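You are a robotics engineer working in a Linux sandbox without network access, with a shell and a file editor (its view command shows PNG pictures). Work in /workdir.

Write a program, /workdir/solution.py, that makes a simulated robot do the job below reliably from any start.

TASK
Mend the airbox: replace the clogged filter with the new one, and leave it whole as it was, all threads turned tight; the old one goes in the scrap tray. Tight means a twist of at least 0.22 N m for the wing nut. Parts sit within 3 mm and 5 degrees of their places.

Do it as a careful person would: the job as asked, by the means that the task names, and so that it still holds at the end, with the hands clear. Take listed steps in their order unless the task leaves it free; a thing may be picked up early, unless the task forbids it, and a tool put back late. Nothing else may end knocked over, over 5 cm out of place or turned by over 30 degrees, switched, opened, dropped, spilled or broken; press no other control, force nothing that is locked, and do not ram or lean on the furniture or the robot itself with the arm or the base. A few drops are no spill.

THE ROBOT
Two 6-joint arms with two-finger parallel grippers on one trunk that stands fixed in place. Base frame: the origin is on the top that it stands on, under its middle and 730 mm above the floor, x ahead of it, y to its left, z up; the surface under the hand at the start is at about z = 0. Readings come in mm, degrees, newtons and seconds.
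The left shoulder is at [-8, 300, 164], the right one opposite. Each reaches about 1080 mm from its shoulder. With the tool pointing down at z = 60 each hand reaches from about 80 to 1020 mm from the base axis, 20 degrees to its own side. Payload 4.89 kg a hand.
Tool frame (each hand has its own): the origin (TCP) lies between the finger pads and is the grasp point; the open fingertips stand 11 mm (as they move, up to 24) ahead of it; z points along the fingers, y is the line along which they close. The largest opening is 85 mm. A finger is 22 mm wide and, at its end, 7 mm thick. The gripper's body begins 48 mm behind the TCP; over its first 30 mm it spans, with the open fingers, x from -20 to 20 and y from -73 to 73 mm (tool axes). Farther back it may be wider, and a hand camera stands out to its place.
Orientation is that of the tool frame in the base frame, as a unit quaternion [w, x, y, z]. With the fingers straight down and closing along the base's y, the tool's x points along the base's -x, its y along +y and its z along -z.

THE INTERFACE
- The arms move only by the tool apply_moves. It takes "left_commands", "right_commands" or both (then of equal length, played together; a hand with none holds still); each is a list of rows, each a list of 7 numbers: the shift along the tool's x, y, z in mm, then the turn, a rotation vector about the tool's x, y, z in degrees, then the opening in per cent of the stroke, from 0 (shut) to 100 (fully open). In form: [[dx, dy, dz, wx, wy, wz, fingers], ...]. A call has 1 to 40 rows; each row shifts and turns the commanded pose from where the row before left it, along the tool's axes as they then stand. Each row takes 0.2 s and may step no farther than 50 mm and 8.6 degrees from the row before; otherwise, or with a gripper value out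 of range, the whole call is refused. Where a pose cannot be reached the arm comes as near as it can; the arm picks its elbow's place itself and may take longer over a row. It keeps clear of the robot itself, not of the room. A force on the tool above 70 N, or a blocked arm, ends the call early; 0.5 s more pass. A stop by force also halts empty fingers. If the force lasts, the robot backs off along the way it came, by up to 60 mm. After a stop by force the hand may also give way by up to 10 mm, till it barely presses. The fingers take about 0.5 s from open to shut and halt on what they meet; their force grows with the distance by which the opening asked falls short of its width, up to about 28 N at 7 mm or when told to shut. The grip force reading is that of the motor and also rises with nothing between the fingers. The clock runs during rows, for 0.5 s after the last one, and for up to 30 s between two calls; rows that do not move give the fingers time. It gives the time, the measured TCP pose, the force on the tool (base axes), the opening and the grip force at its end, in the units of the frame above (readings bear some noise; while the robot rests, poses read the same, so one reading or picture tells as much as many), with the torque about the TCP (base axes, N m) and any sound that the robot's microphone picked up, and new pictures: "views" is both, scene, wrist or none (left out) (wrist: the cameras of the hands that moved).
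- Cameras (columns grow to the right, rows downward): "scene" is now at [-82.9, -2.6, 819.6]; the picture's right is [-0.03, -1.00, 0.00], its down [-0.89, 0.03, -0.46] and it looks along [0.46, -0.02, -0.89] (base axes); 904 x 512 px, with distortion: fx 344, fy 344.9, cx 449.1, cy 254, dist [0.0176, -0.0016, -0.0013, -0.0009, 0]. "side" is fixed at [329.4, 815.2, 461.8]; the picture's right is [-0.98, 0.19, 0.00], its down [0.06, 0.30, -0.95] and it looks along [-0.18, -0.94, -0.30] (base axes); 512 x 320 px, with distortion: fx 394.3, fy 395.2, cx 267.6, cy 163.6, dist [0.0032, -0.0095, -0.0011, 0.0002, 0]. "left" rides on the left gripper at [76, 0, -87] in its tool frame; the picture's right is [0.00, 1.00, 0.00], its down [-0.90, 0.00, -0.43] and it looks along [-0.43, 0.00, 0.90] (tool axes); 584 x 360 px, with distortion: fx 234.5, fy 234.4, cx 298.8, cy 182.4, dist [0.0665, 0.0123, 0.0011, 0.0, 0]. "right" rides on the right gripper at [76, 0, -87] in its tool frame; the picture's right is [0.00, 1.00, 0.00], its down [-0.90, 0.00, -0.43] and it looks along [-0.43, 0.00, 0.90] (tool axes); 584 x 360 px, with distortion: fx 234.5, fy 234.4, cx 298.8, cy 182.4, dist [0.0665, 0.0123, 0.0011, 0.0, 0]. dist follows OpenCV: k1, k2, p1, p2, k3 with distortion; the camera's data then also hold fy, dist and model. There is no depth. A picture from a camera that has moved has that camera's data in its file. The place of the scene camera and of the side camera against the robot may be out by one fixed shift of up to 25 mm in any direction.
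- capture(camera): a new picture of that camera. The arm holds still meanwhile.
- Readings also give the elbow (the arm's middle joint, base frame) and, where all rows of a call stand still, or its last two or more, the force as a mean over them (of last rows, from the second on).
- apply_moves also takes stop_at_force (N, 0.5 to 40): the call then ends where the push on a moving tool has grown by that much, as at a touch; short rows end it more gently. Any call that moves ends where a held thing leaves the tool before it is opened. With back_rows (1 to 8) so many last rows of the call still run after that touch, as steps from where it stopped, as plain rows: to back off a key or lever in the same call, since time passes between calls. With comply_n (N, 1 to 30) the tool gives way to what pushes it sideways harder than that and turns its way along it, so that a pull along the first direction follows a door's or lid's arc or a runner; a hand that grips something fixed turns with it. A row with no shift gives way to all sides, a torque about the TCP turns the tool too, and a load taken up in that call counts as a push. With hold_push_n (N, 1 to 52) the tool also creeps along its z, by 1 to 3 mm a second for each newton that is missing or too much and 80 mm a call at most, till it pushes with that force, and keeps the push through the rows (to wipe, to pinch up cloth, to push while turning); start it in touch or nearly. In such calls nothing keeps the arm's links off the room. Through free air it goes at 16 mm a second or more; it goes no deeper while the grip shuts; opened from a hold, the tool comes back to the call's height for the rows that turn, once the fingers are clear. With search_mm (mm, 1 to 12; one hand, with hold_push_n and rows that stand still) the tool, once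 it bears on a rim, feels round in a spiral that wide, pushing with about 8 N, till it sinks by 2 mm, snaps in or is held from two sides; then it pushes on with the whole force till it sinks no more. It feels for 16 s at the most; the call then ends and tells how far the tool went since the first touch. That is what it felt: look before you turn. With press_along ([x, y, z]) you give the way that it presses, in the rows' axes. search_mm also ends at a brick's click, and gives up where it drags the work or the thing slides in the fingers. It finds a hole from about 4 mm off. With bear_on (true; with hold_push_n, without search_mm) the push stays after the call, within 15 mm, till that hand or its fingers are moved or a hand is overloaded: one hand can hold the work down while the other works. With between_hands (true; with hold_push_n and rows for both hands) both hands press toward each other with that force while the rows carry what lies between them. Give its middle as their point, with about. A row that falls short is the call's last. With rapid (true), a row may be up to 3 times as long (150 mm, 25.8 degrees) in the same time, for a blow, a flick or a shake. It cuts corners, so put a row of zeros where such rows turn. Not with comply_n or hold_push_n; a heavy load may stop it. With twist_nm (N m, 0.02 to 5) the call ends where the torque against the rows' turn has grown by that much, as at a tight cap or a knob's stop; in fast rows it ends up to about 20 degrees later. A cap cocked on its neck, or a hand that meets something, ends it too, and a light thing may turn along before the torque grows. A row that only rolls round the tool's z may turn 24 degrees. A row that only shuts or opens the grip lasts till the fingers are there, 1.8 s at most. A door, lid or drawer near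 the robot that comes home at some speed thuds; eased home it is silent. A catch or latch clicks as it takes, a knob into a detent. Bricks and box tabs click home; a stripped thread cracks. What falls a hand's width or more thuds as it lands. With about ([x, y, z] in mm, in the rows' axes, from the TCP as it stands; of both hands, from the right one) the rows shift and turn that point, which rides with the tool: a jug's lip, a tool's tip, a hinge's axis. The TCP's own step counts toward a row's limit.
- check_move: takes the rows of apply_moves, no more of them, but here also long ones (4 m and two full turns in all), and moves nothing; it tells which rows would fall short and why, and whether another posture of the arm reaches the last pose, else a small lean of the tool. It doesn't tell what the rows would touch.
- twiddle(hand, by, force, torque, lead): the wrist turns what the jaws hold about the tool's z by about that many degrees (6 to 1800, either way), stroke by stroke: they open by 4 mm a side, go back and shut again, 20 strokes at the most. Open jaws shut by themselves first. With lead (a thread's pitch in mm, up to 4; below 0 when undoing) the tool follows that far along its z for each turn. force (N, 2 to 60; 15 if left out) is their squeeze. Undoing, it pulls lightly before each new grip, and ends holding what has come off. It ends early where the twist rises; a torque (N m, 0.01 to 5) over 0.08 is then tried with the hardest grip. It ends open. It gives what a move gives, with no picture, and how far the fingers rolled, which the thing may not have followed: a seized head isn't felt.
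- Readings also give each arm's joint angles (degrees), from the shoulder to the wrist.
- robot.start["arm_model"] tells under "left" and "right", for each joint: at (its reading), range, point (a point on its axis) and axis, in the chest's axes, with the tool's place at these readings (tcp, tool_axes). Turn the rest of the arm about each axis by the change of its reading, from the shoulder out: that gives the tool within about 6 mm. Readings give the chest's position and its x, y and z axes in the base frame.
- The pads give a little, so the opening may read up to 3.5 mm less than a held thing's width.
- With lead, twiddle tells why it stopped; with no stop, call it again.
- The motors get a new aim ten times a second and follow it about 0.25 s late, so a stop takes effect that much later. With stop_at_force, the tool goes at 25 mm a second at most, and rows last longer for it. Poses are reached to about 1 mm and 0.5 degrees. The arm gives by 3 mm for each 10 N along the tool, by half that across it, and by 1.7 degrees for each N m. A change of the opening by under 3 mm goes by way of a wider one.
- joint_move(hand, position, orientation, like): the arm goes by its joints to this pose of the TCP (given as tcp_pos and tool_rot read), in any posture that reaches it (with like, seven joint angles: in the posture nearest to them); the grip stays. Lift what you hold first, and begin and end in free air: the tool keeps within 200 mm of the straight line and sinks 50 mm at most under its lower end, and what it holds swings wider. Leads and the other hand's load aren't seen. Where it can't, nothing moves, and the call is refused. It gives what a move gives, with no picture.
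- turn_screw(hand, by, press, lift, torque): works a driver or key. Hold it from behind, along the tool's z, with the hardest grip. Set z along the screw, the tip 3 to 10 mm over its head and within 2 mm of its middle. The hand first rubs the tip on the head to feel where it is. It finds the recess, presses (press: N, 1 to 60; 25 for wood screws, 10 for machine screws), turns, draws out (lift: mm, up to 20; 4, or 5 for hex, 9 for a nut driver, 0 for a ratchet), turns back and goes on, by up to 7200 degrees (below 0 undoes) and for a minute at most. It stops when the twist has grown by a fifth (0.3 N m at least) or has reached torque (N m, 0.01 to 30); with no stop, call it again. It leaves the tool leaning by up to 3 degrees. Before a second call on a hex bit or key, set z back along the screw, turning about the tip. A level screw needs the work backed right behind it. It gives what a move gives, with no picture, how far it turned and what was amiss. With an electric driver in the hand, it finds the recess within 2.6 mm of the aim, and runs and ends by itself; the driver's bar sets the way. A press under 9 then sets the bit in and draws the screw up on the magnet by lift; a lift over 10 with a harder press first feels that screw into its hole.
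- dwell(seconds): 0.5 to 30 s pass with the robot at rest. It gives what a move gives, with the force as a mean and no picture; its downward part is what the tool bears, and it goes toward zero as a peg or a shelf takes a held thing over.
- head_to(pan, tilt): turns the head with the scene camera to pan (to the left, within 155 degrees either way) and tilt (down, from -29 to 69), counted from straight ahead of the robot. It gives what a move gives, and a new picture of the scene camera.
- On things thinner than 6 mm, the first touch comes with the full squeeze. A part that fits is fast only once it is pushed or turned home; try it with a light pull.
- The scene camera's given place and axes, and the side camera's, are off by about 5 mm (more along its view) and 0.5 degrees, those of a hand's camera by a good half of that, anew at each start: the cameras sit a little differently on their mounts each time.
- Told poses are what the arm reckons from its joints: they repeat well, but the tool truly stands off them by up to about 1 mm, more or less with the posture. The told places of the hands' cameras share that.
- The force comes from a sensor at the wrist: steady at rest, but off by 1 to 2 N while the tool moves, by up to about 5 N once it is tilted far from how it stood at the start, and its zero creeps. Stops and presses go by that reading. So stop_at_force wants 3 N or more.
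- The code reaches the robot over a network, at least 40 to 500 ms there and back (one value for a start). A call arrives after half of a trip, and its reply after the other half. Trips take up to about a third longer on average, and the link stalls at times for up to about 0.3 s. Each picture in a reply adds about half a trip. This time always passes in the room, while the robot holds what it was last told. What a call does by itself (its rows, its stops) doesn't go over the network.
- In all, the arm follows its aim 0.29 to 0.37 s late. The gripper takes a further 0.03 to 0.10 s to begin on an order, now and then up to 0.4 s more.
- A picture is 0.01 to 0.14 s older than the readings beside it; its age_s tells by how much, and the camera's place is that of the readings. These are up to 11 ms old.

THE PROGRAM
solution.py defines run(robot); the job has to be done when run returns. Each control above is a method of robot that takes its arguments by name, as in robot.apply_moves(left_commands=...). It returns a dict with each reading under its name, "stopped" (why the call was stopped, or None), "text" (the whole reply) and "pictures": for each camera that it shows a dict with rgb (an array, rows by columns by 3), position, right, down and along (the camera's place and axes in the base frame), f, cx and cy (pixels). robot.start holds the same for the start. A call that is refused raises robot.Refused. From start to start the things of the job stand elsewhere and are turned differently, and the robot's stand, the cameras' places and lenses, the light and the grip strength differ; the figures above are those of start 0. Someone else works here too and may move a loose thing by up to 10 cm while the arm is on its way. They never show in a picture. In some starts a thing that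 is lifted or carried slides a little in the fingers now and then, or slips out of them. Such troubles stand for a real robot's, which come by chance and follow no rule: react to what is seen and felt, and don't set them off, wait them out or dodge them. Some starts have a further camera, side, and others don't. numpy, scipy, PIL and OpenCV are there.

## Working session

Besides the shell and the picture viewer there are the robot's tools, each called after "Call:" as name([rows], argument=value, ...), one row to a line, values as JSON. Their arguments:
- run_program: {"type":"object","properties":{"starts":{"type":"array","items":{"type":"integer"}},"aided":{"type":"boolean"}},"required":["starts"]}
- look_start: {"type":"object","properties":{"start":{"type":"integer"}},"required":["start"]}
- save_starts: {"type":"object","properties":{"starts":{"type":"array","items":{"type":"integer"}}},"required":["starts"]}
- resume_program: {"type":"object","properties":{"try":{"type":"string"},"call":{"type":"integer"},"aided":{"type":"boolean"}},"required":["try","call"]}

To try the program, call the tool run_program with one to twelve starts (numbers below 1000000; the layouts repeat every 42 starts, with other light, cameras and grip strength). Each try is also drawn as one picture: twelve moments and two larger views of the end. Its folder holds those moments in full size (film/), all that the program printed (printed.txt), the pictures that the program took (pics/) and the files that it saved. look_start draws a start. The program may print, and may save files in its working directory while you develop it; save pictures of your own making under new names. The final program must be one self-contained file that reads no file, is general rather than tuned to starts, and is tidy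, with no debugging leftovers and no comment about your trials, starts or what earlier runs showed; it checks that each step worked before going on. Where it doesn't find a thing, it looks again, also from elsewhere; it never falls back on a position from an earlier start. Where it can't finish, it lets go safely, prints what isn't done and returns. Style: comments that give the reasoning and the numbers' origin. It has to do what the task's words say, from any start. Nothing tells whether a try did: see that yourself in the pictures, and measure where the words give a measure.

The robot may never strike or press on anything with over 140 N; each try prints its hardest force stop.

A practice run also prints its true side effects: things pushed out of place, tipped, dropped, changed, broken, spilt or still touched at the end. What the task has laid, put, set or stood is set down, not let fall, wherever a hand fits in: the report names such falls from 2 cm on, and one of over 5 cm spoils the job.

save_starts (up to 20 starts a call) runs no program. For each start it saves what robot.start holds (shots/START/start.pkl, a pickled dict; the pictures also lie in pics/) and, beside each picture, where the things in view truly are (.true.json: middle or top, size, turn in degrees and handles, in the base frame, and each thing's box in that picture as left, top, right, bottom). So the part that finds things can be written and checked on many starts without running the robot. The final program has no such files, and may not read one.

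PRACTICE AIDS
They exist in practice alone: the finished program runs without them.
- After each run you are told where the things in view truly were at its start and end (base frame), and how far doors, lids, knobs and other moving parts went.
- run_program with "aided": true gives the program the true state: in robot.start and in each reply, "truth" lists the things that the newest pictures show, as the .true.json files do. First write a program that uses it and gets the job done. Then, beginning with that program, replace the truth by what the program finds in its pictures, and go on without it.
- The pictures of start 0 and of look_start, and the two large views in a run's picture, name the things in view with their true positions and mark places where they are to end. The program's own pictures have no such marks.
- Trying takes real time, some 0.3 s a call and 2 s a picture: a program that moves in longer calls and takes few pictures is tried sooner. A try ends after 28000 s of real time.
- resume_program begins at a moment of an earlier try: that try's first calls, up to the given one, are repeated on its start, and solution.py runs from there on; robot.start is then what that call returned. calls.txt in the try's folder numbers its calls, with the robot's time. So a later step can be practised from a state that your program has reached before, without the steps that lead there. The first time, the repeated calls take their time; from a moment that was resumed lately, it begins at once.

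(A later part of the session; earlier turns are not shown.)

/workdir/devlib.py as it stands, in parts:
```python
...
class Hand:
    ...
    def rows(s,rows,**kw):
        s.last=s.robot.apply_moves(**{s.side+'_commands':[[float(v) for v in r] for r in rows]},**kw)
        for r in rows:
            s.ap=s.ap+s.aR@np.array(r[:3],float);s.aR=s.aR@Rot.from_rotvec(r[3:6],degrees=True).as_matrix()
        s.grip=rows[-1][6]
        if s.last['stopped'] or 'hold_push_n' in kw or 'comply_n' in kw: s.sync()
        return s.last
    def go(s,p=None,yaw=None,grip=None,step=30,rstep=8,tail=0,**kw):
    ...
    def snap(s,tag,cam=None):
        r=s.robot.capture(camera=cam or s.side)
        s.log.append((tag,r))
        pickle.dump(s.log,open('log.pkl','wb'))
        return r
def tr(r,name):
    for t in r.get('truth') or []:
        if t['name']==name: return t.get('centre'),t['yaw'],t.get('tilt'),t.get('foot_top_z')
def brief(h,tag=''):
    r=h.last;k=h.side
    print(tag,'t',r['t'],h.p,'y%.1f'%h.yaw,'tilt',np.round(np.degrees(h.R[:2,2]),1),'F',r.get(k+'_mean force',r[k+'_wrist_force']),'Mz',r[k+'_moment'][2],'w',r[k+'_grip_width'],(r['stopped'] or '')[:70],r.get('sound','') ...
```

Call:
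resume_program(try="012_start2", call=184, aided=true)

```text
start 2: the program ran to its end; ended at 454 s after 51 calls; force stops 0; side effects: cleaner nut is still touched; picture: runs/016_start2/film.png
truly, at the start (base frame, mm): new filter middle [277.0, -133.0, 33.0], turned 151.0 degrees; airbox cover middle [130.0, -100.0, 121.0], turned -90.0 degrees; wing nut middle [130.0, -100.0, 174.0], turned -90.0 degrees; scrap tray top [140.0, 230.0, 4.0], turned -90.0 degrees; leaflet middle [468.0, -135.0, 133.0], turned -84.0 degrees
truly, at the end (base frame, mm): airbox cover middle [129.0, -100.0, 121.0], turned -90.0 degrees; wing nut middle [130.0, -102.0, 182.0], turned -90.0 degrees; clogged filter middle [151.0, 210.0, 37.0], turned -90.0 degrees; scrap tray top [140.0, 230.0, 4.0], turned -90.0 degrees; leaflet middle [468.0, -135.0, 133.0], turned -84.0 degrees; scrap tray middle [140.0, 230.0, 15.0], turned -90.0 degrees
0.9] Mz 0.02 w 11.5 stopped in row 15 (left hand): the force on the tool changed by as muc 
   ([127.0, -102.0, 179.0], -90.0, 0, [169.0, 188.0])
  pull t 403.1 [127.2 -99.2 199.8] y-90.2 tilt [-0.2  0.1] F [0.05, -0.14, -0.15] Mz 0.0 w 11.5  
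0 -2 touch t 408.2 [ 129.4 -102.2  198.1] y-90.2 tilt [0.2 0.1] F [0.0, -0.3, 0.4] Mz 0.01 w 11.5 stopped in row 12 (left hand): the force on the tool changed by as muc 
   ([129.0, -105.0, 179.0], -90.0, 0, [169.0, 188.0])
  pull t 410.0 [ 129.5 -102.1  199.8] y-90.2 tilt [0.2 0.1] F [0.21, -0.17, -0.29] Mz 0.0 w 11.5  
2 0 touch t 415.1 [ 132.4 -100.   198.1] y-90.2 tilt [ 0.2 -0.4] F [-0.2, 0.0, -0.3] Mz 0.01 w 11.5 stopped in row 12 (left hand): the force on the tool changed by as muc 
   ([132.0, -103.0, 179.0], -90.0, 1, [169.0, 189.0])
  pull t 416.9 [ 132.4 -100.1  199.9] y-90.2 tilt [ 0.2 -0.4] F [0.03, 0.05, -0.47] Mz 0.01 w 11.5  
0 2.4 touch t 422.9 [130.3 -97.4 197.5] y-90.2 tilt [-0.3  0.2] F [-0.4, 0.4, 0.2] Mz 0.02 w 11.5 stopped in row 17 (left hand): the force on the tool changed by as muc 
   ([130.0, -100.0, 178.0], -90.0, 0, [169.0, 188.0])
  pull t 424.8 [130.2 -97.2 199.2] y-90.2 tilt [-0.3  0.2] F [0.26, 0.06, -0.2] Mz 0.01 w 11.5  
-1.5 0 touch t 430.3 [ 128.3 -100.5  198.1] y-90.2 tilt [0.2 0.1] F [0.3, -0.1, 0.2] Mz 0.02 w 11.5 stopped in row 14 (left hand): the force on the tool changed by as muc 
   ([128.0, -103.0, 179.0], -90.0, 0, [169.0, 188.0])
  pull t 432.2 [ 128.3 -100.6  199.9] y-90.2 tilt [0.2 0.1] F [0.01, -0.09, -0.07] Mz 0.0 w 11.5  
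0 1.8 touch t 437.4 [130.2 -97.9 198. ] y-90.2 tilt [-0.2  0.1] F [0.2, 0.1, 0.5] Mz 0.01 w 11.5 stopped in row 12 (left hand): the force on the tool changed by as muc 
   ([130.0, -100.0, 178.0], -90.0, 1, [169.0, 188.0])
  pull t 439.2 [130.  -98.3 199.9] y-90.2 tilt [-0.2  0.1] F [0.17, -0.02, -0.15] Mz 0.0 w 11.5  
1 0 touch t 444.4 [130.3 -99.9 198.4] y-90.2 tilt [ 0.2 -0.4] F [-0.1, 0.0, 0.1] Mz 0.0 w 11.5 stopped in row 12 (left hand): the force on the tool changed by as muc 
   ([130.0, -103.0, 179.0], -90.0, 1, [169.0, 188.0])
  pull t 446.2 [ 130.4 -100.1  200.2] y-90.2 tilt [ 0.2 -0.4] F [0.06, -0.15, 0.0] Mz 0.01 w 11.5  
0 0 touch t 451.1 [130.3 -99.9 198.3] y-90.2 tilt [-0.3  0.2] F [0.0, 0.0, 0.4] Mz 0.0 w 11.5 stopped in row 11 (left hand): the force on the tool changed by as muc 
   ([130.0, -102.0, 179.0], -90.0, 1, [169.0, 189.0])
  pull t 453.0 [130.3 -99.8 200.3] y-90.2 tilt [-0.3  0.2] F [0.2, -0.06, -0.43] Mz 0.01 w 11.5
```

```bash
cd /workdir; cat > e8.py <<'E'
def run(robot):
    robot.start=robot.dwell(seconds=.5);h=Hand(robot,'left');h.grip=0
    for k in range(14):
        h.rows([[0,0,0,0,0,5,0]]+[[0]*7]*3);brief(h,f'{k}');print([l for l in h.last['text'].split('\n') if 'sound' in l or 'crack' in l or 'click' in l],tr(h.snap('t'),'wing nut')[1])
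E
cat devlib.py e8.py > solution.py
```

```text
(no output)
```

Call:
resume_program(try="014_start2", call=233, aided=true)

```text
start 2: the program ran to its end; ended at 518 s after 29 calls; force stops 0; side effects: cleaner nut is still touched; picture: runs/017_start2/film.png
truly, at the start (base frame, mm): new filter middle [277.0, -133.0, 33.0], turned 151.0 degrees; airbox cover middle [130.0, -100.0, 121.0], turned -90.0 degrees; wing nut middle [130.0, -100.0, 174.0], turned -90.0 degrees; scrap tray top [140.0, 230.0, 4.0], turned -90.0 degrees; leaflet middle [468.0, -135.0, 133.0], turned -84.0 degrees
truly, at the end (base frame, mm): airbox cover middle [129.0, -100.0, 121.0], turned -90.0 degrees; wing nut middle [130.0, -100.0, 173.0], turned -95.0 degrees; clogged filter middle [151.0, 210.0, 37.0], turned -90.0 degrees; scrap tray top [140.0, 230.0, 4.0], turned -90.0 degrees; leaflet middle [468.0, -135.0, 133.0], turned -84.0 degrees; scrap tray middle [140.0, 230.0, 15.0], turned -90.0 degrees
0 t 492.6 [129.9 -99.6 193.9] y116.2 tilt [0.1 0.2] F [-0.6, 0.08, 3.23] Mz 0.6 w 12.2  
[] -41.0
1 t 494.5 [130.  -99.7 193.9] y111.1 tilt [0.1 0.1] F [-0.2, 0.05, 3.23] Mz 0.7 w 12.2  
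[] -46.0
2 t 496.4 [130.  -99.7 193.9] y106.1 tilt [0.  0.3] F [-0.61, -0.08, 3.23] Mz 0.75 w 13.0  
[] -51.0
3 t 498.3 [130.1 -99.7 193.9] y101.4 tilt [-0.   0.2] F [-0.4, -0.29, 3.41] Mz 0.86 w 13.0  
[] -55.0
4 t 500.2 [130.1 -99.7 193.9] y96.3 tilt [-0.2  0.3] F [-0.51, -0.39, 3.57] Mz 0.9 w 13.0  
[] -60.0
5 t 502.1 [130.1 -99.7 193.9] y91.6 tilt [-0.2  0.3] F [-0.76, -0.25, 3.42] Mz 0.98 w 13.3  
[] -64.0
6 t 503.9 [130.1 -99.8 193.9] y86.7 tilt [-0.2  0.3] F [-0.83, -0.53, 3.57] Mz 1.04 w 13.3  
[] -69.0
7 t 505.8 [130.2 -99.8 193.8] y81.8 tilt [-0.2  0.2] F [-0.64, -0.4, 3.31] Mz 1.13 w 13.7  
[] -73.0
8 t 507.7 [130.2 -99.8 193.7] y76.9 tilt [-0.1  0.2] F [-0.76, -0.52, 3.39] Mz 1.2 w 13.7  
[] -78.0
9 t 509.6 [130.1 -99.6 193.6] y72.2 tilt [-0.2  0. ] F [-1.13, 0.12, 3.34] Mz 1.28 w 14.8  
[] -80.0
10 t 511.5 [130.2 -99.7 193.5] y67.3 tilt [-0.2  0. ] F [-1.02, -0.55, 3.31] Mz 1.3 w 15.1  
[] -84.0
11 t 513.4 [130.2 -99.7 193.4] y62.4 tilt [-0.2  0. ] F [-1.1, -0.5, 3.29] Mz 1.38 w 15.8  
[] -88.0
12 t 515.3 [130.3 -99.9 193.2] y57.5 tilt [-0.1  0.2] F [-1.11, -0.55, 3.31] Mz 1.39 w 16.9  
[] -91.0
13 t 517.2 [130.2 -99.9 193.1] y52.5 tilt [-0.2  0.3] F [-1.23, -0.43, 3.27] Mz 1.43 w 17.6  
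[] -95.0
```

```bash
cd /workdir; cat > e8.py <<'E'
def b2(h,tag):
    r=h.last;print(tag,h.p,'F',r.get('left_mean force',r['left_wrist_force']),r['left_moment'][2],'w',r['left_grip_width'],(r['stopped'] or '')[:18],tr(h.snap('t'),'wing nut'))
def run(robot):
    robot.start=robot.dwell(seconds=.5);h=Hand(robot,'left');h.grip=0
    for dx,dy in [(0,0),(1,0),(-1.5,0),(0,1.5),(2,0),(0,-2)]:
        h.go([130+dx,-99.7+dy,205],step=10,yaw=270)
        h.go([130+dx,-99.7+dy,199.5],step=10)
        h.go([130+dx,-99.7+dy,190],step=.3,stop_at_force=3);b2(h,f'{dx} {dy} touch')
        h.rows([[0,0,.5,0,0,0,0]]+[[0]*7]*3);b2(h,'  press')
        h.rows([[0,0,0,0,0,22.5,0]]*8+[[0]*7]*3);b2(h,'  turned')
        h.rows([[0,0,-1.5,0,0,0,0]]+[[0]*7]*3);b2(h,'  pull')
        h.rows([[0,0,1,0,0,0,0]]+[[0,0,0,0,0,-22.5,0]]*8+[[0,0,0,0,0,-12,0],[0,0,-1.5,0,0,0,0]]+[[0]*7]*3);b2(h,'  back')
        if h.last['left_mean force'][2]<-3: break
        h.go([*h.ap[:2],205],step=10)
E
cat devlib.py e8.py > solution.py
```

```text
(no output)
```

Call:
resume_program(try="007_start2", call=54, aided=true)

```text
start 2: the program ran to its end; ended at 206 s after 79 calls; force stops 0; side effects: cleaner nut is still touched; picture: runs/018_start2/film.png
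truly, at the start (base frame, mm): new filter middle [277.0, -133.0, 33.0], turned 151.0 degrees; airbox cover middle [130.0, -100.0, 121.0], turned -90.0 degrees; wing nut middle [130.0, -100.0, 174.0], turned -90.0 degrees; scrap tray top [140.0, 230.0, 4.0], turned -90.0 degrees; leaflet middle [468.0, -135.0, 133.0], turned -84.0 degrees
truly, at the end (base frame, mm): new filter middle [277.0, -133.0, 33.0], turned 151.0 degrees; airbox cover middle [130.0, -100.0, 121.0], turned -90.0 degrees; wing nut middle [130.0, -100.0, 180.0], turned -78.0 degrees; scrap tray top [140.0, 230.0, 4.0], turned -90.0 degrees; leaflet middle [468.0, -135.0, 133.0], turned -84.0 degrees; scrap tray middle [140.0, 230.0, 15.0], turned -90.0 degrees
8.0], 91.0, 0, [168.0, 187.0])
  back [130.6 -99.6 199.6] F [-2.9, 0.81, -1.04] 0.0 w 11.2  ([130.0, -100.0, 179.0], -78.0, 0, [170.0, 189.0])
-1.5 0 touch [ 130.1 -100.   202. ] F [0.6, -0.5, 0.2] 0.03 w 3.2 stopped in row 6 ( ([130.0, -100.0, 178.0], -90.0, 0, [169.0, 188.0])
  press [ 130. -100.  202.] F [3.12, -0.17, -0.12] 0.02 w 3.2  ([130.0, -100.0, 178.0], -90.0, 0, [169.0, 188.0])
  turned [130.  -99.6 201.5] F [2.94, 4.03, 0.23] 0.03 w 3.2  ([130.0, -100.0, 178.0], 90.0, 0, [168.0, 187.0])
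  pull [130.  -99.6 201.5] F [2.8, 3.06, -2.03] 0.04 w 3.2  ([130.0, -100.0, 178.0], 90.0, 0, [168.0, 187.0])
  back [ 129.6 -100.2  202.9] F [3.28, 0.13, -1.05] 0.0 w 3.2  ([130.0, -100.0, 179.0], -78.0, 1, [170.0, 189.0])
0 1.5 touch [129.5 -98.9 202.2] F [0.3, -0.7, 0.6] 0.01 w 3.2 stopped in row 4 ( ([130.0, -100.0, 179.0], -90.0, 1, [169.0, 188.0])
  press [129.4 -98.6 202.2] F [3.4, -3.02, -0.79] 0.0 w 3.2  ([130.0, -100.0, 179.0], -90.0, 2, [169.0, 189.0])
  turned [ 130.  -100.5  201.6] F [3.5, -7.95, -1.48] 0.04 w 3.2  ([130.0, -100.0, 178.0], 90.0, 0, [168.0, 187.0])
  pull [ 130.  -100.5  201.6] F [4.48, -8.87, -6.03] 0.04 w 3.2  ([130.0, -100.0, 178.0], 90.0, 0, [168.0, 187.0])
  back [129.4 -98.9 203.7] F [3.05, -1.96, -0.89] 0.0 w 3.2  ([130.0, -100.0, 180.0], -78.0, 0, [170.0, 189.0])
2 0 touch [130.4 -99.1 202.2] F [-0.1, 0.1, 0.5] 0.01 w 3.2 stopped in row 5 ( ([130.0, -100.0, 178.0], -90.0, 0, [169.0, 188.0])
  press [130.5 -99.  202.2] F [-2.81, -0.15, 0.54] 0.0 w 3.2  ([130.0, -100.0, 178.0], -90.0, 0, [169.0, 188.0])
  turned [ 130.1 -100.6  201.6] F [-4.37, -4.69, -0.68] 0.03 w 3.2  ([130.0, -100.0, 178.0], 90.0, 0, [168.0, 187.0])
  pull [ 130.1 -100.6  201.6] F [-3.3, -4.99, -3.06] 0.04 w 3.2  ([130.0, -100.0, 178.0], 90.0, 0, [168.0, 187.0])
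  back [130.2 -98.9 203.1] F [-3.71, -0.49, -1.16] 0.0 w 3.2  ([130.0, -100.0, 179.0], -79.0, 0, [170.0, 189.0])
0 -2 touch [ 131.2 -101.8  202.4] F [0.3, -0.6, 0.5] 0.01 w 3.2 stopped in row 3 ( ([131.0, -103.0, 179.0], -90.0, 0, [169.0, 188.0])
  press [ 131.2 -101.7  202.4] F [0.41, -0.44, 0.26] 0.01 w 3.2  ([131.0, -103.0, 179.0], -90.0, 0, [169.0, 188.0])
  turned [ 129.9 -100.6  201.7] F [-3.22, 3.05, 1.43] 0.05 w 3.2  ([130.0, -100.0, 178.0], 90.0, 0, [168.0, 187.0])
  pull [ 129.9 -100.6  201.8] F [-2.34, 2.1, -3.15] 0.05 w 3.2  ([130.0, -100.0, 178.0], 90.0, 0, [168.0, 187.0])
  back [ 130.3 -100.   203. ] F [-3.06, 5.48, -1.34] 0.0 w 3.2  ([130.0, -100.0, 179.0], -79.0, 1, [169.0, 189.0])
```

```bash
cd /workdir; R=$(ls -d runs/* | tail -1); cut -c1-150 $R/printed.txt | head -12
```

```text
0 0 touch [129.9 -99.6 196.7] F [-1.6, 0.0, 0.2] 0.01 w 11.9 stopped in row 11  ([130.0, -100.0, 178.0], -90.0, 0, [169.0, 188.0])
  press [129.9 -99.6 196.7] F [-1.66, -0.09, 0.16] 0.01 w 11.9  ([130.0, -100.0, 178.0], -90.0, 0, [169.0, 188.0])
  turned [ 130.  -100.   196.3] F [0.07, -0.83, -0.27] -0.01 w 11.9  ([130.0, -100.0, 178.0], 91.0, 0, [168.0, 187.0])
  pull [ 129.9 -100.   196.4] F [0.17, -0.68, -2.87] -0.02 w 11.9  ([130.0, -100.0, 178.0], 91.0, 0, [168.0, 187.0])
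  back [130.  -99.5 197.9] F [0.21, -0.11, -0.3] 0.0 w 11.5  ([130.0, -100.0, 179.0], -79.0, 0, [169.0, 188.0])
1 0 touch [130.3 -99.7 198.5] F [-0.3, 0.2, -0.3] 0.01 w 11.5 stopped in row 5 ( ([130.0, -100.0, 179.0], -90.0, 1, [169.0, 189.0])
  press [130.1 -99.6 198.2] F [-3.56, 3.25, 0.61] 0.0 w 11.5  ([130.0, -100.0, 178.0], -90.0, 0, [169.0, 188.0])
  turned [130.1 -99.8 197.8] F [-3.52, -0.3, -0.6] 0.04 w 11.2  ([130.0, -100.0, 178.0], 91.0, 0, [168.0, 187.0])
  pull [130.1 -99.8 197.8] F [-2.74, -1.58, -5.09] 0.03 w 11.2  ([130.0, -100.0, 178.0], 91.0, 0, [168.0, 187.0])
  back [130.6 -99.6 199.6] F [-2.9, 0.81, -1.04] 0.0 w 11.2  ([130.0, -100.0, 179.0], -78.0, 0, [170.0, 189.0])
-1.5 0 touch [ 130.1 -100.   202. ] F [0.6, -0.5, 0.2] 0.03 w 3.2 stopped in row 6 ( ([130.0, -100.0, 178.0], -90.0, 0, [169.0, 188.0])
  press [ 130. -100.  202.] F [3.12, -0.17, -0.12] 0.02 w 3.2  ([130.0, -100.0, 178.0], -90.0, 0, [169.0, 188.0])
```

```bash
cd /workdir
mkdir -p src; cat > src/a_head.py <<'E'
"""Change the airbox filter.

The arm on the scrap tray's side does the work; the other one folds out of its way.
Order: wing nut off, cover off, clogged filter into the tray, new filter on, cover on,
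wing nut on and tight. Lengths are in mm, angles in degrees, forces in N, all in the
base frame, whose z = 0 is the table top.
"""
import math
from collections import namedtuple

import cv2
import numpy as np
from scipy import ndimage
from scipy.optimize import least_squares
from scipy.spatial.transform import Rotation

UP = np.array([0.0, 0.0, 1.0])

# The parts' measured sizes.
SEAT_Z = 78.0                      # floor of the dish on which filter and cover stand
STUD_TOP = 169.0                   # the M6 stud through them, pitch 1 mm
COVER_R, COVER_H = 43.0, 86.0
BOSS_R, BOSS_H = 19.0, 14.0        # the knob on the cover: the cover itself is too wide to grip
FILTER_R, FILTER_H = 27.5, 66.0
NUT_R, NUT_H, HUB_H = 19.0, 19.0, 10.0
TRAY_SIZE, TRAY_FLOOR = (160.0, 130.0, 30.0), 4.0
LEAFLET_SIZE = (420.0, 193.0, 265.0)
COVER_TOP = SEAT_Z + COVER_H


class Trouble(Exception):
    """A step failed and cannot be put right."""


E
cat > src/b_geom.py <<'E'
# ---------------------------------------------------------------------------- geometry

Pose = namedtuple("Pose", "p R")   # a place, and axes as the columns of R


def unit(v):
    return v / np.linalg.norm(v)


def wrap(angle, period=360.0):
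    return (angle + period / 2) % period - period / 2


def level(heading):
    """The horizontal unit vector with this heading."""
    return np.array([math.cos(math.radians(heading)), math.sin(math.radians(heading)), 0.0])


def heading_of(v):
    return math.degrees(math.atan2(v[1], v[0]))


def turn(axis, angle):
    return Rotation.from_rotvec(np.asarray(axis, float) * angle, degrees=True).as_matrix()


def at_height(xy, z):
    return np.array([xy[0], xy[1], z], float)


def apart(a, b):
    """Distance as seen from above."""
    return math.hypot(a[0] - b[0], a[1] - b[1])


def pointing_down(yaw, lean=0.0):
    """Tool axes with the camera's side facing `yaw` and the wrist leant that way by `lean`."""
    x = level(yaw)
    R = np.column_stack([x, np.cross(-UP, x), -UP])
    return turn(R[:, 1], -lean) @ R


def raised(pose, dz):
    return Pose(pose.p + dz * UP, pose.R)


def backed_off(pose, distance):
    return Pose(pose.p - distance * pose.R[:, 2], pose.R)


# Obstacles are functions that give the distance of each of some points.

def post(xy, radius, top):
    def distance(P):
        out, over = np.hypot(P[:, 0] - xy[0], P[:, 1] - xy[1]) - radius, P[:, 2] - top
        return np.hypot(np.maximum(out, 0), np.maximum(over, 0)) + np.minimum(np.maximum(out, over), 0)
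    return distance


def balls(chain):
    return lambda P: (np.linalg.norm(P[:, None] - chain[:, :3], axis=2) - chain[:, 3]).min(axis=1)


def rod(a, b, radius):
    """A capsule as a chain of balls (rows of x, y, z, radius)."""
    count = 2 + int(np.linalg.norm(np.subtract(b, a)) / (0.7 * radius))
    return np.column_stack([np.linspace(a, b, count), np.full(count, radius)])


# The robot's links, from robot.start["arm_model"]; both arms are alike but mirrored.
MIRROR = {"left": -1.0, "right": 1.0}
SHOULDER = {side: np.array([60.0, -420.0 * m, 164.0]) for side, m in MIRROR.items()}
UPPER_ARM, FOREARM, WRIST_LINK, WRIST_TO_TCP = 425.0, 392.0, 100.0, 242.0
UPPER_ARM_OFFSET, FOREARM_OFFSET, TOOL_OFFSET = 138.0, 7.0, 134.0   # inward of the base axis
ROLL_LIMIT = 171.0                 # the last joint's 175, less a margin
# The head's mast: foot, bracket, pole and head, a little larger than they look.
MAST = np.vstack([rod([0, 0, 0], [0, 0, 50], 55), rod([-70, 0, 105], [45, 0, 105], 32),
                  rod([0, 0, 100], [-160, 0, 720], 28), [[-140, 0, 810, 110]]])

Posture = namedtuple("Posture", "heading inward elbow knuckle wrist roll")


def fingertip(width):
    """How far the tips lead the TCP: 57 mm links swing them from 11 (open) to 24 mm (shut)."""
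    return 24.0 - 57.15 + math.sqrt(57.15 ** 2 - (width / 2 - 6.0) ** 2)


def wrist_frame(side, p, axis):
    """The arm's heading, its inward normal and the wrist link's direction for a tool axis."""
    m = MIRROR[side]
    reach = p - WRIST_TO_TCP * axis - SHOULDER[side]
    swing = math.asin(TOOL_OFFSET / max(math.hypot(reach[0], reach[1]), TOOL_OFFSET))
    heading = heading_of(reach) - m * math.degrees(swing)
    inward = level(heading + 90.0 * m)
    return heading, inward, m * np.cross(axis, inward)


def posture(side, pose):
    """Where the joints are for a tool pose (elbow up, as the arms start); None if out of reach."""
    axis, shoulder = pose.R[:, 2], SHOULDER[side]
    wrist = pose.p - WRIST_TO_TCP * axis
    heading, inward, link = wrist_frame(side, pose.p, axis)
    if apart(wrist, shoulder) < TOOL_OFFSET + 20 or np.linalg.norm(link) < 0.4:
        return None                # next to the base axis' or the wrist's singularity
    link = unit(link)
    knuckle = wrist - WRIST_LINK * link
    out, up = (knuckle - shoulder) @ level(heading), knuckle[2] - shoulder[2]
    span = math.hypot(out, up)
    if not 135.0 < span < 808.0:   # the elbow stays 3 degrees off folded and 17 off straight
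        return None
    lift = math.atan2(out, up) - math.acos((UPPER_ARM ** 2 + span ** 2 - FOREARM ** 2) / (2 * UPPER_ARM * span))
    elbow = shoulder + UPPER_ARM * (math.sin(lift) * level(heading) + math.cos(lift) * UP)
    x = pose.R[:, 0]
    roll = math.degrees(math.atan2(np.cross(link, x) @ axis, -link @ x))
    return Posture(heading, inward, elbow, knuckle, wrist, roll)


def rolled_to(side, p, axis, roll):
    """The pose with this tool axis in which the last joint stands at `roll`."""
    x = turn(-axis, roll) @ -unit(wrist_frame(side, p, axis)[2])
    return Pose(p, np.column_stack([x, np.cross(axis, x), axis]))


def base_balls(side, joints):
    """The arm from its foot to the elbow; the radii are those of its housings."""
    shoulder, n = SHOULDER[side], joints.inward
    return np.vstack([rod(at_height(shoulder, 0), shoulder + 10 * UP, 64), [[*shoulder[:2], 0, 78]],
                      rod(shoulder, shoulder + 150 * n, 64),
                      rod(shoulder + UPPER_ARM_OFFSET * n, joints.elbow + UPPER_ARM_OFFSET * n, 54),
                      rod(joints.elbow + 150 * n, joints.elbow, 64)])


def forearm_balls(joints):
    n = joints.inward
    end = joints.knuckle + (FOREARM_OFFSET - TOOL_OFFSET) * n
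    return np.vstack([rod(joints.elbow + FOREARM_OFFSET * n, end, 45), rod(end - 15 * n, joints.knuckle, 45),
                      rod(joints.knuckle, joints.wrist, 45)])


def hand_balls(width):
    """Wrist, gripper, camera and fingers in the tool frame, at this opening."""
    parts = [rod([0, 0, -WRIST_TO_TCP - 15], [0, 0, -105], 41), rod([50, 0, -115], [84, 0, -100], 29),
             [[0, 0, -72, 24]]]
    tip = fingertip(width)
    for s in (1, -1):
        y = s * (width / 2 + 4)
        parts += [rod([6, y, tip - 6], [6, y, tip - 35], 6), rod([-6, y, tip - 6], [-6, y, tip - 35], 6),
                  rod([0, y + 8 * s, tip - 42], [0, s * (45 + 0.1 * width), -65], 17)]
    return np.vstack(parts)


def carried(pose, chain):
    """Balls given in the tool frame, in the base frame."""
    return np.column_stack([pose.p + chain[:, :3] @ pose.R.T, chain[:, 3]])


def gap(chain, obstacles):
    return min((obstacle(chain[:, :3]) - chain[:, 3]).min() for obstacle in obstacles)


E
cat > src/c_arm.py <<'E'
# ---------------------------------------------------------------------------- moving an arm

STROKE = 85.0                      # the full opening
ROOM = 18.0                        # clearance wanted on the way: things are known to about 5 mm


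class Arm:
    """One arm. The robot adds each row to its commanded pose, so that pose is kept as `aim`."""

    def __init__(self, robot, side):
        self.robot, self.side = robot, side
        self.reply = robot.start
        self.aim = self.pose
        self.opening = min(self.width, STROKE)
        self.load = np.zeros((0, 4))        # what it holds, as balls in the tool frame

    def read(self, name):
        return self.reply[f"{self.side}_{name}"]

    @property
    def pose(self):
        w, x, y, z = self.read("tool_rot")
        return Pose(np.array(self.read("tcp_pos"), float), Rotation.from_quat([x, y, z, w]).as_matrix())

    @property
    def width(self):
        return self.read("grip_width")

    @property
    def force(self):
        return np.array(self.reply.get(f"{self.side}_mean force") or self.read("wrist_force"), float)

    @property
    def twist(self):
        return self.read("moment")[2]

    @property
    def roll(self):
        return -MIRROR[self.side] * self.read("joint angles")[6]

    def follow(self, path, rest=0, **options):
        """Go through the poses, one a row, and rest for some rows. True if nothing stopped it."""
        path = list(path)
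        path += [path[-1] if path else self.aim] * rest
        percent = min(100.0, 100.0 * self.opening / STROKE)
        for first in range(0, len(path), 40):
            start, rows = self.aim, []
            for pose in path[first:first + 40]:
                shift = self.aim.R.T @ (pose.p - self.aim.p)
                spin = Rotation.from_matrix(self.aim.R.T @ pose.R).as_rotvec(degrees=True)
                rows.append([round(float(v), 4) for v in (*shift, *spin, percent)])
                self.aim = pose
            self.reply = self.robot.apply_moves(**{f"{self.side}_commands": rows}, **options)
            stop = self.reply["stopped"] or ""
            if "row's line" in stop:        # the aim was cut back along the straight way
                way = unit(self.aim.p - start.p + 1e-9)
                self.aim = Pose(start.p + way * ((self.pose.p - start.p) @ way), self.aim.R)
            elif stop or "hold_push_n" in options:
                self.aim = self.pose
            if stop:
                return False
        return True

    def line(self, goal, step, spin_step=8.0):
        """Poses on the straight way from the aim to `goal`."""
        start = self.aim
        spin = Rotation.from_matrix(goal.R @ start.R.T).as_rotvec(degrees=True)
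        count = math.ceil(max(np.linalg.norm(goal.p - start.p) / step, np.linalg.norm(spin) / spin_step, 1e-6))
        return [Pose(start.p + (goal.p - start.p) * t, turn(spin, t) @ start.R)
                for t in np.arange(1, count + 1) / count]

    def shift(self, goal, step=15.0, rest=0):
        if not self.follow(self.line(goal, step), rest):
            raise Trouble(f"the {self.side} arm was stopped: {self.reply['stopped']}")

    def feel(self, goal, step, force=3.0):
        """Go straight toward `goal` till something is touched. True if it was.

        The stop comes 0.3 s late and the arm gives 3 mm for 10 N, so each mm of `step`
        adds some 5 N to the touch.
        """
        return not self.follow(self.line(goal, step), stop_at_force=force)

    def settle(self, goal, within=0.45):
        """Shift to `goal` in free air and take out what is left, by the measured pose."""
        self.shift(goal)
        for _ in range(4):
            if (apart(self.pose.p, goal.p) < within and abs(self.pose.p[2] - goal.p[2]) < 1.0
                    and Rotation.from_matrix(self.pose.R @ goal.R.T).magnitude() < math.radians(0.6)):
                return
            # The joints stick within 0.7 mm of their aim: step off, then come back corrected.
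            self.aim = self.pose
            self.follow([backed_off(goal, 1.5)] + self.line(goal, 15.0)[-1:])

    def set_fingers(self, opening):
        self.opening = opening
        self.follow([], rest=4)             # they take 0.5 s and may start 0.5 s late

    def spin(self, angle, rise=0.0, step=22.5, rest=0, **options):
        """Roll about the vertical, anticlockwise from above, and rise meanwhile."""
        if rise:
            step = min(step, 8.5)           # only a pure roll may take 24 degrees a row
        start, count = self.aim, math.ceil(abs(angle) / step)
        return self.follow([Pose(start.p + rise * t * UP, turn(UP, angle * t) @ start.R)
                            for t in np.arange(1, count + 1) / count], rest, **options)

    def body(self, pose=None):
        pose = pose or self.aim
        joints = posture(self.side, pose)
        return np.vstack([base_balls(self.side, joints), forearm_balls(joints),
                          carried(pose, hand_balls(self.width))])

    def clearance(self, pose, obstacles, width=None, load=None):
        """The least gap between the arm at `pose` and the obstacles, the table or itself."""
        joints = posture(self.side, pose)
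        if joints is None or abs(joints.roll) > ROLL_LIMIT + 2:
            return -1000.0
        width = max(self.opening, self.width) if width is None else width
        hand = carried(pose, np.vstack([hand_balls(width), self.load if load is None else load]))
        base, forearm = base_balls(self.side, joints), forearm_balls(joints)
        bulky = np.vstack([forearm, hand[hand[:, 3] > 20][:len(hand_balls(width)[:, 3] > 20)]])
        return min(gap(np.vstack([base, forearm, hand]), obstacles), gap(hand, [balls(base)]),
                   (bulky[:, 2] - bulky[:, 3]).min() + ROOM)

    def route(self, goal, obstacles):
        """Up, across and down, as low and as direct as the obstacles allow; None if no way is free."""
        start = self.aim
        ends = posture(self.side, start), posture(self.side, goal)
        if None in ends:
            return None
        # A tight start or goal may be as tight on the way, but nothing more.
        room = min(ROOM, self.clearance(start, obstacles) - 2, self.clearance(goal, obstacles) - 2)
        if room < -ROOM:
            return None
        middle = (start.p + goal.p) / 2
        detours = [[]] + [[middle + distance * level(heading)]
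                          for distance in (80, 160) for heading in range(0, 360, 45)]
        lowest = max(start.p[2], goal.p[2])
        for via in detours:
            for height in np.arange(lowest, max(lowest, 450.0) + 1, 30.0):
                corners = [at_height(p, height) for p in (start.p, *via, goal.p)]
                path = self.sweep([start.p, corners[0]], start.R, start.R, ends[0].roll, ends[0].roll)
                path += self.sweep(corners, start.R, goal.R, ends[0].roll, ends[1].roll)
                path += self.sweep([corners[-1], goal.p], goal.R, goal.R, ends[1].roll, ends[1].roll)
                if all(self.clearance(pose, obstacles) >= room for pose in path):
                    return path
        return None

    def sweep(self, corners, first, last, first_roll, last_roll):
        """Poses along a polyline, eased at both ends, while the tool's axes change over.

        The last joint's angle is what is blended, so that it never meets its limit.
        """
        marks = np.cumsum([0] + [np.linalg.norm(b - a) for a, b in zip(corners, corners[1:])])
        swing = math.degrees(Rotation.from_matrix(last @ first.T).magnitude())
        if marks[-1] < 1e-3 and swing < 1e-3 and abs(last_roll - first_roll) < 1:
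            return []
        count = math.ceil(max(marks[-1] / 28.0, 1))
        while True:
            path = [Pose(corners[0], first)]
            for i in range(1, count + 1):
                t = i / count - 0.5 * math.sin(2 * math.pi * i / count) / (2 * math.pi)
                p = np.array([np.interp(t * marks[-1], marks, c) for c in np.transpose(corners)])
                if first is last:
                    path.append(Pose(p, first))
                else:
                    axis = unit(first[:, 2] * (1 - t) + last[:, 2] * t)
                    path.append(rolled_to(self.side, p, axis, first_roll + t * (last_roll - first_roll)))
            worst = max(Rotation.from_matrix(b.R @ a.R.T).magnitude() for a, b in zip(path, path[1:]))
            if math.degrees(worst) < 8.4 or count > 80:
                return path[1:]
            count = math.ceil(count * math.degrees(worst) / 8.3)

    def travel(self, goal, obstacles):
        path = self.route(goal, obstacles)
        if path is None:
            raise Trouble(f"the {self.side} arm has no free way to {np.round(goal.p)}")
        if not self.follow(path) or np.linalg.norm(self.pose.p - goal.p) > 6:
            raise Trouble(f"the {self.side} arm did not get to {np.round(goal.p)}: {self.reply['stopped']}")

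    def folded(self, heading):
        """Bolt upright, camera inward: nothing then stands out much farther than the shoulder does."""
        p = SHOULDER[self.side] + 100 * level(heading) + TOOL_OFFSET * level(heading + 90 * MIRROR[self.side])
        return rolled_to(self.side, at_height(p, 725.0), -UP, 0.0)


E
cat > build.py <<'E'
import sys,glob
parts=sorted(glob.glob('src/[a-y]_*.py'))
s=''.join(open(p).read() for p in parts)
for extra in sys.argv[1:]: s+='\n\n'+open(extra).read()
open('solution.py','w').write(s)
E
cat > t1.py <<'E'
import pickle,sys,types
exec(open('src/a_head.py').read()+open('src/b_geom.py').read()+open('src/c_arm.py').read())
for s in (0,3,17):
    d=pickle.load(open(f'shots/{s}/start.pkl','rb'))
    rb=types.SimpleNamespace(start=d)
    for side in MIRROR:
        a=Arm(rb,side);j=posture(side,a.pose)
        print(side,round(j.heading,1),round(j.roll,1),a.roll,np.round(j.elbow+138*j.inward),d[side+'_elbow'],d[side+'_joint angles'], np.abs(rolled_to(side,a.pose.p,a.pose.R[:,2],j.roll).R-a.pose.R).max())
        print(posture(side,a.folded(0)))
import time;t=time.time()
for i in range(100): a.clearance(a.pose,[balls(MAST)])
print((time.time()-t)/100)
print(pointing_down(0,30))
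E
python3 t1.py
```

```text
left -29.5 29.5 29.5 [136. 219. 556.] [200.0, 333.0, 556.1] [29.5, 22.8, 0.0, 57.4, 80.2, 89.9, 29.5] 3.3306690738754696e-16
Posture(heading=0.0, inward=array([ 6.123234e-17, -1.000000e+00,  0.000000e+00]), elbow=array([-15.23578998, 420.        , 582.28767123]), knuckle=array([ 60., 286., 967.]), wrist=array([160., 286., 967.]), roll=0.0)
right -39.9 39.9 39.9 [ 127. -296.  588.] [43.0, -397.1, 587.8] [-39.9, -3.8, 0.0, 86.7, 83.0, 90.1, -39.9] 2.5880287022055255e-16
Posture(heading=0.0, inward=array([6.123234e-17, 1.000000e+00, 0.000000e+00]), elbow=array([ -15.23578998, -420.        ,  582.28767123]), knuckle=array([  60., -286.,  967.]), wrist=array([ 160., -286.,  967.]), roll=0.0)
left 31.6 -31.6 -31.6 [ 85. 273. 585.] [16.0, 384.1, 584.9] [-31.6, -7.6, 0.0, 85.5, 77.7, 90.1, -31.6] 2.5192166383494435e-16
Posture(heading=0.0, inward=array([ 6.123234e-17, -1.000000e+00,  0.000000e+00]), elbow=array([-15.23578998, 420.        , 582.28767123]), knuckle=array([ 60., 286., 967.]), wrist=array([160., 286., 967.]), roll=0.0)
right 26.5 -26.6 -26.6 [  30. -281.  587.] [88.9, -398.0, 588.0] [26.5, 4.8, 0.0, 78.0, 82.9, 90.0, 26.6] 3.3306690738754696e-16
Posture(heading=0.0, inward=array([6.123234e-17, 1.000000e+00, 0.000000e+00]), elbow=array([ -15.23578998, -420.        ,  582.28767123]), knuckle=array([  60., -286.,  967.]), wrist=array([ 160., -286.,  967.]), roll=0.0)
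left -15.0 15.0 15.0 [-27. 300. 586.] [7.0, 427.1, 586.0] [14.9, -7.2, 0.0, 84.0, 76.8, 90.0, 15.0] 9.264115713194354e-17
Posture(heading=0.0, inward=array([ 6.123234e-17, -1.000000e+00,  0.000000e+00]), elbow=array([-15.23578998, 420.        , 582.28767123]), knuckle=array([ 60., 286., 967.]), wrist=array([160., 286., 967.]), roll=0.0)
right 7.7 -7.8 -7.8 [  27. -285.  589.] [44.2, -414.9, 588.8] [7.7, -2.0, 0.0, 88.6, 86.7, 90.0, 7.8] 2.220446049250313e-16
Posture(heading=0.0, inward=array([6.123234e-17, 1.000000e+00, 0.000000e+00]), elbow=array([ -15.23578998, -420.        ,  582.28767123]), knuckle=array([  60., -286.,  967.]), wrist=array([ 160., -286.,  967.]), roll=0.0)
0.0007215523719787597
[[ 0.8660254  0.        -0.5      ]
 [ 0.        -1.         0.       ]
 [-0.5        0.        -0.8660254]]
```

```bash
cd /workdir; cat > aided.py <<'E'
import pickle
np.set_printoptions(precision=1,suppress=True,linewidth=200)
NAMES={'new filter':'filter','airbox cover':'cover','wing nut':'nut','clogged filter':'old','leaflet':'leaflet','scrap tray':'tray'}
def box(centre,yaw,size):
    R=turn(UP,yaw)
    def distance(P):
        d=np.abs((P-at_height(centre,size[2]/2))@R)-np.array(size)/2
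        return np.linalg.norm(np.maximum(d,0),axis=1)+np.minimum(d.max(axis=1),0)
    return distance
def stand(centre,yaw):
    whole=box(centre,yaw,LEAFLET_SIZE);front=level(yaw-90)
    n=unit(front*265+UP*150);foot=at_height(centre,0)+front*96.5
    return lambda P: np.maximum(whole(P),(P-foot)@n)
def drum(radius,z0,z1):
    ring=np.array([level(h)*(radius-7) for h in range(0,360,45)])
    return np.vstack([np.column_stack([ring+z*UP,np.full(8,9.)]) for z in np.linspace(z0+7,z1-7,3)])
class Job:
    def __init__(s,robot):
        s.robot=robot;s.arms={k:Arm(robot,k) for k in MIRROR};s.T={};s.log=[('start',robot.start,None)];s.note(robot.start);s.away=set()
    def note(s,r):
        for t in r.get('truth') or []:
            n=NAMES[t['name']];c=np.array(t.get('centre',t.get('top')),float)
            if n=='tray' and 'top' not in t: continue
            s.T[n]=(c,t['yaw'],t.get('tilt',0),t.get('foot_top_z'))
    def snap(s,tag,cam=None,arm=None):
        arm=arm or s.arm
        r=s.robot.capture(camera=cam or arm.side);s.note(r)
        s.log.append((tag,r,dict(side=arm.side,p=arm.pose.p,R=arm.pose.R,w=arm.width)))
        return r
    def save(s): pickle.dump(s.log,open('log.pkl','wb'))
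    def inhand(s,name,tag):
        r=s.snap(f'{tag} {name}');c,yaw,tilt,_=s.T[name];P=s.arm.pose
        seen=any(NAMES[t['name']]==name for t in r['truth'])
        print(f'  {tag} {name} t={s.arm.reply["t"]} off',P.R.T@(c-P.p),'yaw',round(wrap(yaw-heading_of(P.R[:,0]))),'tilt',tilt,'w',s.arm.width,'' if seen else 'UNSEEN')
        if s.arm.width<1.5:
            s.snap('lost','scene');print('LOST',s.T[name]);s.arm.load=np.zeros((0,4));s.arm.set_fingers(85);s.snap('lost')
            print(s.T[name])
            raise Trouble('lost')
    def obstacles(s,without=()):
        o=[balls(MAST),balls(s.idle.body()),post(s.stud,75,75)]
        if 'airbox' not in without:o.append(post(s.stud,48,185))
        if 'leaflet' in s.T:o.append(stand(*s.T['leaflet'][:2]))
        if 'tray' not in without:o.append(box(*s.T['tray'][:2],TRAY_SIZE))
        for n,r,h in (('filter',28,66),('cover',43,86),('nut',19,19),('old',28,70)):
            if n in s.away and n not in without:o.append(post(s.T[n][0],r,h))
        return o
    def survey(s):
        for a in sorted(s.arms.values(),key=lambda a:abs(a.pose.p[1])):
            other=[b for b in s.arms.values() if b is not a][0];o=[balls(MAST),balls(other.body())]
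            p=np.array([420,-230*MIRROR[a.side],480.])
            a.travel(rolled_to(a.side,p,-UP,0),o);a.travel(rolled_to(a.side,p,-UP,165*MIRROR[a.side]),o)
        for a in s.arms.values(): s.snap('survey',arm=a)
        for c in ('scene','side'):
            if c in s.robot.start['pictures']: s.snap('survey',c,a)
        s.stud=s.T['cover'][0].copy()
        s.arm,s.idle=(s.arms['left'],s.arms['right']) if s.T['tray'][0][1]>s.stud[1] else (s.arms['right'],s.arms['left'])
        s.away={'filter'}
    def grasps(s,p,yaws,o,width):
        best=[(min(40,s.arm.clearance(Pose(p,pointing_down(y)),o,width),s.arm.clearance(Pose(p+60*UP,pointing_down(y)),o,width)),y) for y in yaws]
        best=[(c-abs(posture(s.arm.side,Pose(p,pointing_down(y))).roll)*.02,y) for c,y in best if c>-500]
        return max(best) if best else (-1000,0)
    def fold(s,p=None):
        a=s.idle;m=MIRROR[a.side]
        if a.aim.p[2]<700:
            h=posture(a.side,a.aim).heading
            a.travel(a.folded(h),[balls(MAST),balls(s.arm.body())])
        h0=posture(a.side,a.aim).heading;keep=a.aim;res=[]
        for h in np.arange(h0*m,-150,-10)*m:
            a.aim=a.folded(h)
            c=min(35,a.clearance(a.aim,[post(s.stud,115,330)],0) ,*([s.grasps(p,range(0,360,15),[balls(a.body())],80)[0]+3] if p is not None else []))
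            res.append((c-abs(h-h0)*.02,h))
        c,h=max(res);a.aim=keep
        if abs(h-h0)>1:
            ok=a.follow([a.folded(x) for x in np.linspace(h0,h,int(abs(h-h0)/6)+2)[1:]])
            print('fold',round(h0),round(h),round(c),ok,a.reply['stopped'],a.read('joint angles'))
    def spot(s,name,r,tcp_z):
        best=[]
        o=s.obstacles()
        for x in np.arange(-240,241,20):
            for y in np.arange(-240,241,20):
                p=s.stud+[x,y,0];p[2]=0
                if math.hypot(x,y)<105+r or p[0]<60 or (p[0]>300 if s.stud[0]<300 else p[0]>500): continue
                free=min(f(p[None]+10*UP)[0] for f in o+[balls(s.arm.body()[:8])])-r
                best.append((min(free,50)-math.hypot(x,y)*.1,p))
        best.sort(key=lambda b:-b[0])
        for sc,p in best:
            c,y=s.grasps(at_height(p,tcp_z),range(0,360,30),o,60)
            if c>15: print('spot',name,p,round(sc),round(c),y);return p,y
    def putdown(s,name,pose,without=(),opening=None):
        a=s.arm;a.travel(raised(pose,45),s.obstacles(without+(name,)));s.inhand(name,'over')
        a.shift(raised(pose,20));t=a.feel(raised(pose,-6),1.0);print('  touch',name,t,a.pose.p[2]-pose.p[2])
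        a.set_fingers(opening);a.load=np.zeros((0,4));a.shift(raised(a.aim,60));s.away.add(name);s.snap('down '+name);print('  down',name,s.T[name])
    def pick(s,name,z,opening,yaws):
        a=s.arm
        for k in range(4):
            p=at_height(s.T[name][0],z)
            if name=='filter': s.fold(p)
            c,y=s.grasps(p,yaws(),s.obstacles((name,)),opening);print('grasp',name,p,round(c),y,s.T[name][2])
            g=Pose(p,pointing_down(y));a.opening=opening
            a.travel(raised(g,60),s.obstacles());s.snap('hover '+name)
            if apart(s.T[name][0],p)>2: print('MOVED at hover',name,s.T[name]);continue
            a.settle(raised(g,30));t=a.feel(g,4,5);s.snap('around '+name)
            if t or apart(s.T[name][0],p)>2: print('MOVED low',t,name,s.T[name]);a.shift(raised(g,60));continue
            a.settle(g);a.set_fingers(0);s.away.discard(name);s.inhand(name,'shut');a.shift(raised(a.aim,40));s.inhand(name,'lift');return
    def lift(s,name,z,opening,R,height):
        a=s.arm;g=Pose(at_height(s.stud,z),R);a.opening=opening
        a.travel(Pose(at_height(s.stud,235),R),s.obstacles());s.snap('hover '+name);a.settle(Pose(at_height(s.stud,z+30),R));t=a.feel(g,4,5);s.snap('around '+name);a.settle(g);a.set_fingers(0);s.inhand(name,'shut')
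        t2=a.feel(raised(a.aim,height),5,8);print('  lift',t,t2);s.inhand(name,'lift')
    def fit(s,name,R,z,meet):
        a=s.arm;a.travel(Pose(at_height(s.stud,z+112),R),s.obstacles());s.inhand(name,'over')
        P=a.pose;off=s.T[name][0]-P.p;tgt=s.stud-off*(np.abs(off)>1.3)
        a.settle(Pose(at_height(tgt,z+105),R));t=a.feel(Pose(at_height(tgt,z+meet+8),R),4,4);s.inhand(name,'half')
        a.settle(a.aim)
        t1=a.feel(Pose(at_height(tgt,z+meet-5),R),.5);print('  meet',t,t1,a.pose.p-at_height(s.stud,z))
        if t1: a.follow([],rest=10,hold_push_n=4,search_mm=4);print('  search',a.reply['stopped'],a.pose.p-at_height(s.stud,z))
        else: a.feel(Pose(at_height(tgt,z-5),R),1.2);print('  seat',a.pose.p-at_height(s.stud,z))
        s.inhand(name,'seated');a.set_fingers(a.width+22);a.load=np.zeros((0,4));a.shift(Pose(at_height(a.aim.p,235),a.aim.R));s.snap('fitted '+name);print('  fitted',s.T[name])
    def run(s):
        s.survey();a=s.arm;s.fold()
        at=lambda z,roll:rolled_to(a.side,at_height(s.stud,z),-UP,roll)
        for z,roll in ((300,-90),(300,90),(215,90),(215,-90)):
            a.travel(at(z,roll),s.obstacles());s.snap('airbox')
        r0=wrap(posture(a.side,Pose(at_height(s.stud,190),pointing_down(s.T['nut'][1]))).roll+80,180)-80
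        a.opening=47;a.travel(at(215,r0),s.obstacles());z=190.5;a.settle(at(z,r0));s.snap('around nut');ests=[]
        for k in range(16):
            f0=a.force[2];a.set_fingers(0);p0=a.pose.p
            if k%3==0:s.snap('stroke')
            a.spin(90-a.roll,rest=3);p1=a.pose.p;f1=a.force
            if k: ests.append((p0+p1)/2)
            a.shift(raised(a.aim,2.5),rest=3);f=a.force[2]-f0
            if k<2 or f>-4.5: print(' stroke',k,p0,p1,f1,round(f,1),round(a.pose.p[2]-p1[2],1),a.width)
            if f>-2: break
            a.shift(raised(a.aim,-2));z+=.5;a.set_fingers(47);a.spin(-180)
            if ests: s.stud=np.mean(ests[-4:],axis=0)
            a.settle(at(z,-90))
        print('stud',s.stud,s.T['cover'][0]);a.spin(75,rise=1.5);t=a.feel(raised(a.aim,10),1,4);s.inhand('nut','lift');a.shift(raised(a.aim,25))
        a.load=np.array([[0,0,18,9.],[12,0,12,8],[-12,0,12,8]])
        pc,yc=s.spot('cover',43,96.5);s.T['cover']=(pc,0,0,0);s.away.add('cover')
        p,y=s.spot('nut',30,27);s.away.discard('cover');s.putdown('nut',Pose(at_height(p,27),pointing_down(y)),opening=35)
        Rc=at(200,0).R
        s.lift('cover',174.5,62,Rc,112);a.load=drum(43,24,96.5)
        s.putdown('cover',Pose(at_height(pc,96.5),pointing_down(yc)),opening=62)
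        s.lift('old',144,80,Rc,112);a.load=drum(28,0,66)
        c,yaw=s.T['tray'][:2];p=c+25*unit((c-SHOULDER[a.side])*[1,1,0]);cl,y=s.grasps(at_height(p,70),range(0,360,30),s.obstacles(('tray',)),75);print('tray',p,cl,y)
        s.putdown('old',Pose(at_height(p,70),pointing_down(y)),('tray',),opening=75)
        s.pick('filter',66,80,lambda:range(0,360,15));a.load=drum(28,0,66);s.fit('filter',Rc,144,26.5)
        s.pick('cover',96.5,62,lambda:[yc]);a.load=drum(43,24,96.5);s.fit('cover',Rc,174.5,13)
        s.pick('nut',26.5,35,lambda:[s.T['nut'][1],s.T['nut'][1]+180]);a.load=np.array([[0,0,18,9.],[12,0,12,8],[-12,0,12,8]])
        a.travel(at(235,90),s.obstacles());s.inhand('nut','over');a.settle(at(203,90));s.inhand('nut','near')
        t=a.feel(at(188,90),.3);print('  nut touch',t,a.pose.p,a.force);z=a.pose.p[2];s.inhand('nut','touch')
        a.shift(raised(a.aim,-.7));a.spin(-180,rest=3);f1=a.force[2];a.shift(raised(a.aim,2),rest=3);print('  pull',f1,a.force);s.inhand('nut','engaged');a.shift(raised(a.aim,-2))
        for k in range(14):
            z=max(z-.5,191);a.set_fingers(47);a.spin(90-a.roll);a.settle(at(z,90));m0=a.twist;a.set_fingers(0)
            if not a.spin(-180,step=15,twist_nm=.12): print('  seated',k,a.roll,a.twist,a.reply['stopped']);break
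        for k in range(20):
            if a.twist-m0>.4 or a.roll<-165: break
            a.spin(-5,rest=3)
        print('tight',k,a.twist-m0,a.roll);a.set_fingers(47);a.shift(raised(a.aim,40));s.snap('end');print(s.T)
def run(robot):
    j=Job(robot)
    try: j.run()
    except Trouble as e: print('TROUBLE',e)
    finally: j.save()
E
python3 build.py aided.py
```

```text
(no output)
```

Call:
run_program(starts=[4], aided=true)

```text
start 4: the program ran to its end; ended at 21 s after 8 calls; force stops 0; side effects: none; picture: runs/019_start4/film.png
truly, at the start (base frame, mm): new filter middle [177.0, -366.0, 33.0], turned 10.0 degrees; airbox cover middle [130.0, -100.0, 121.0], turned -90.0 degrees; wing nut middle [130.0, -100.0, 174.0], turned -90.0 degrees; scrap tray top [140.0, 230.0, 4.0], turned -90.0 degrees; leaflet middle [447.0, -93.0, 133.0], turned -75.0 degrees
truly, at the end (base frame, mm): new filter middle [177.0, -366.0, 33.0], turned 10.0 degrees; airbox cover middle [130.0, -100.0, 121.0], turned -90.0 degrees; wing nut middle [130.0, -100.0, 174.0], turned -90.0 degrees; scrap tray top [140.0, 230.0, 4.0], turned -90.0 degrees; leaflet middle [447.0, -93.0, 133.0], turned -75.0 degrees
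TROUBLE the right arm has no free way to [ 139. -273.  725.]
```

```bash
cd /workdir; R=$(ls -d runs/* | tail -1); cut -c1-150 $R/printed.txt | head -32
```

```text
TROUBLE the right arm has no free way to [ 139. -273.  725.]
```

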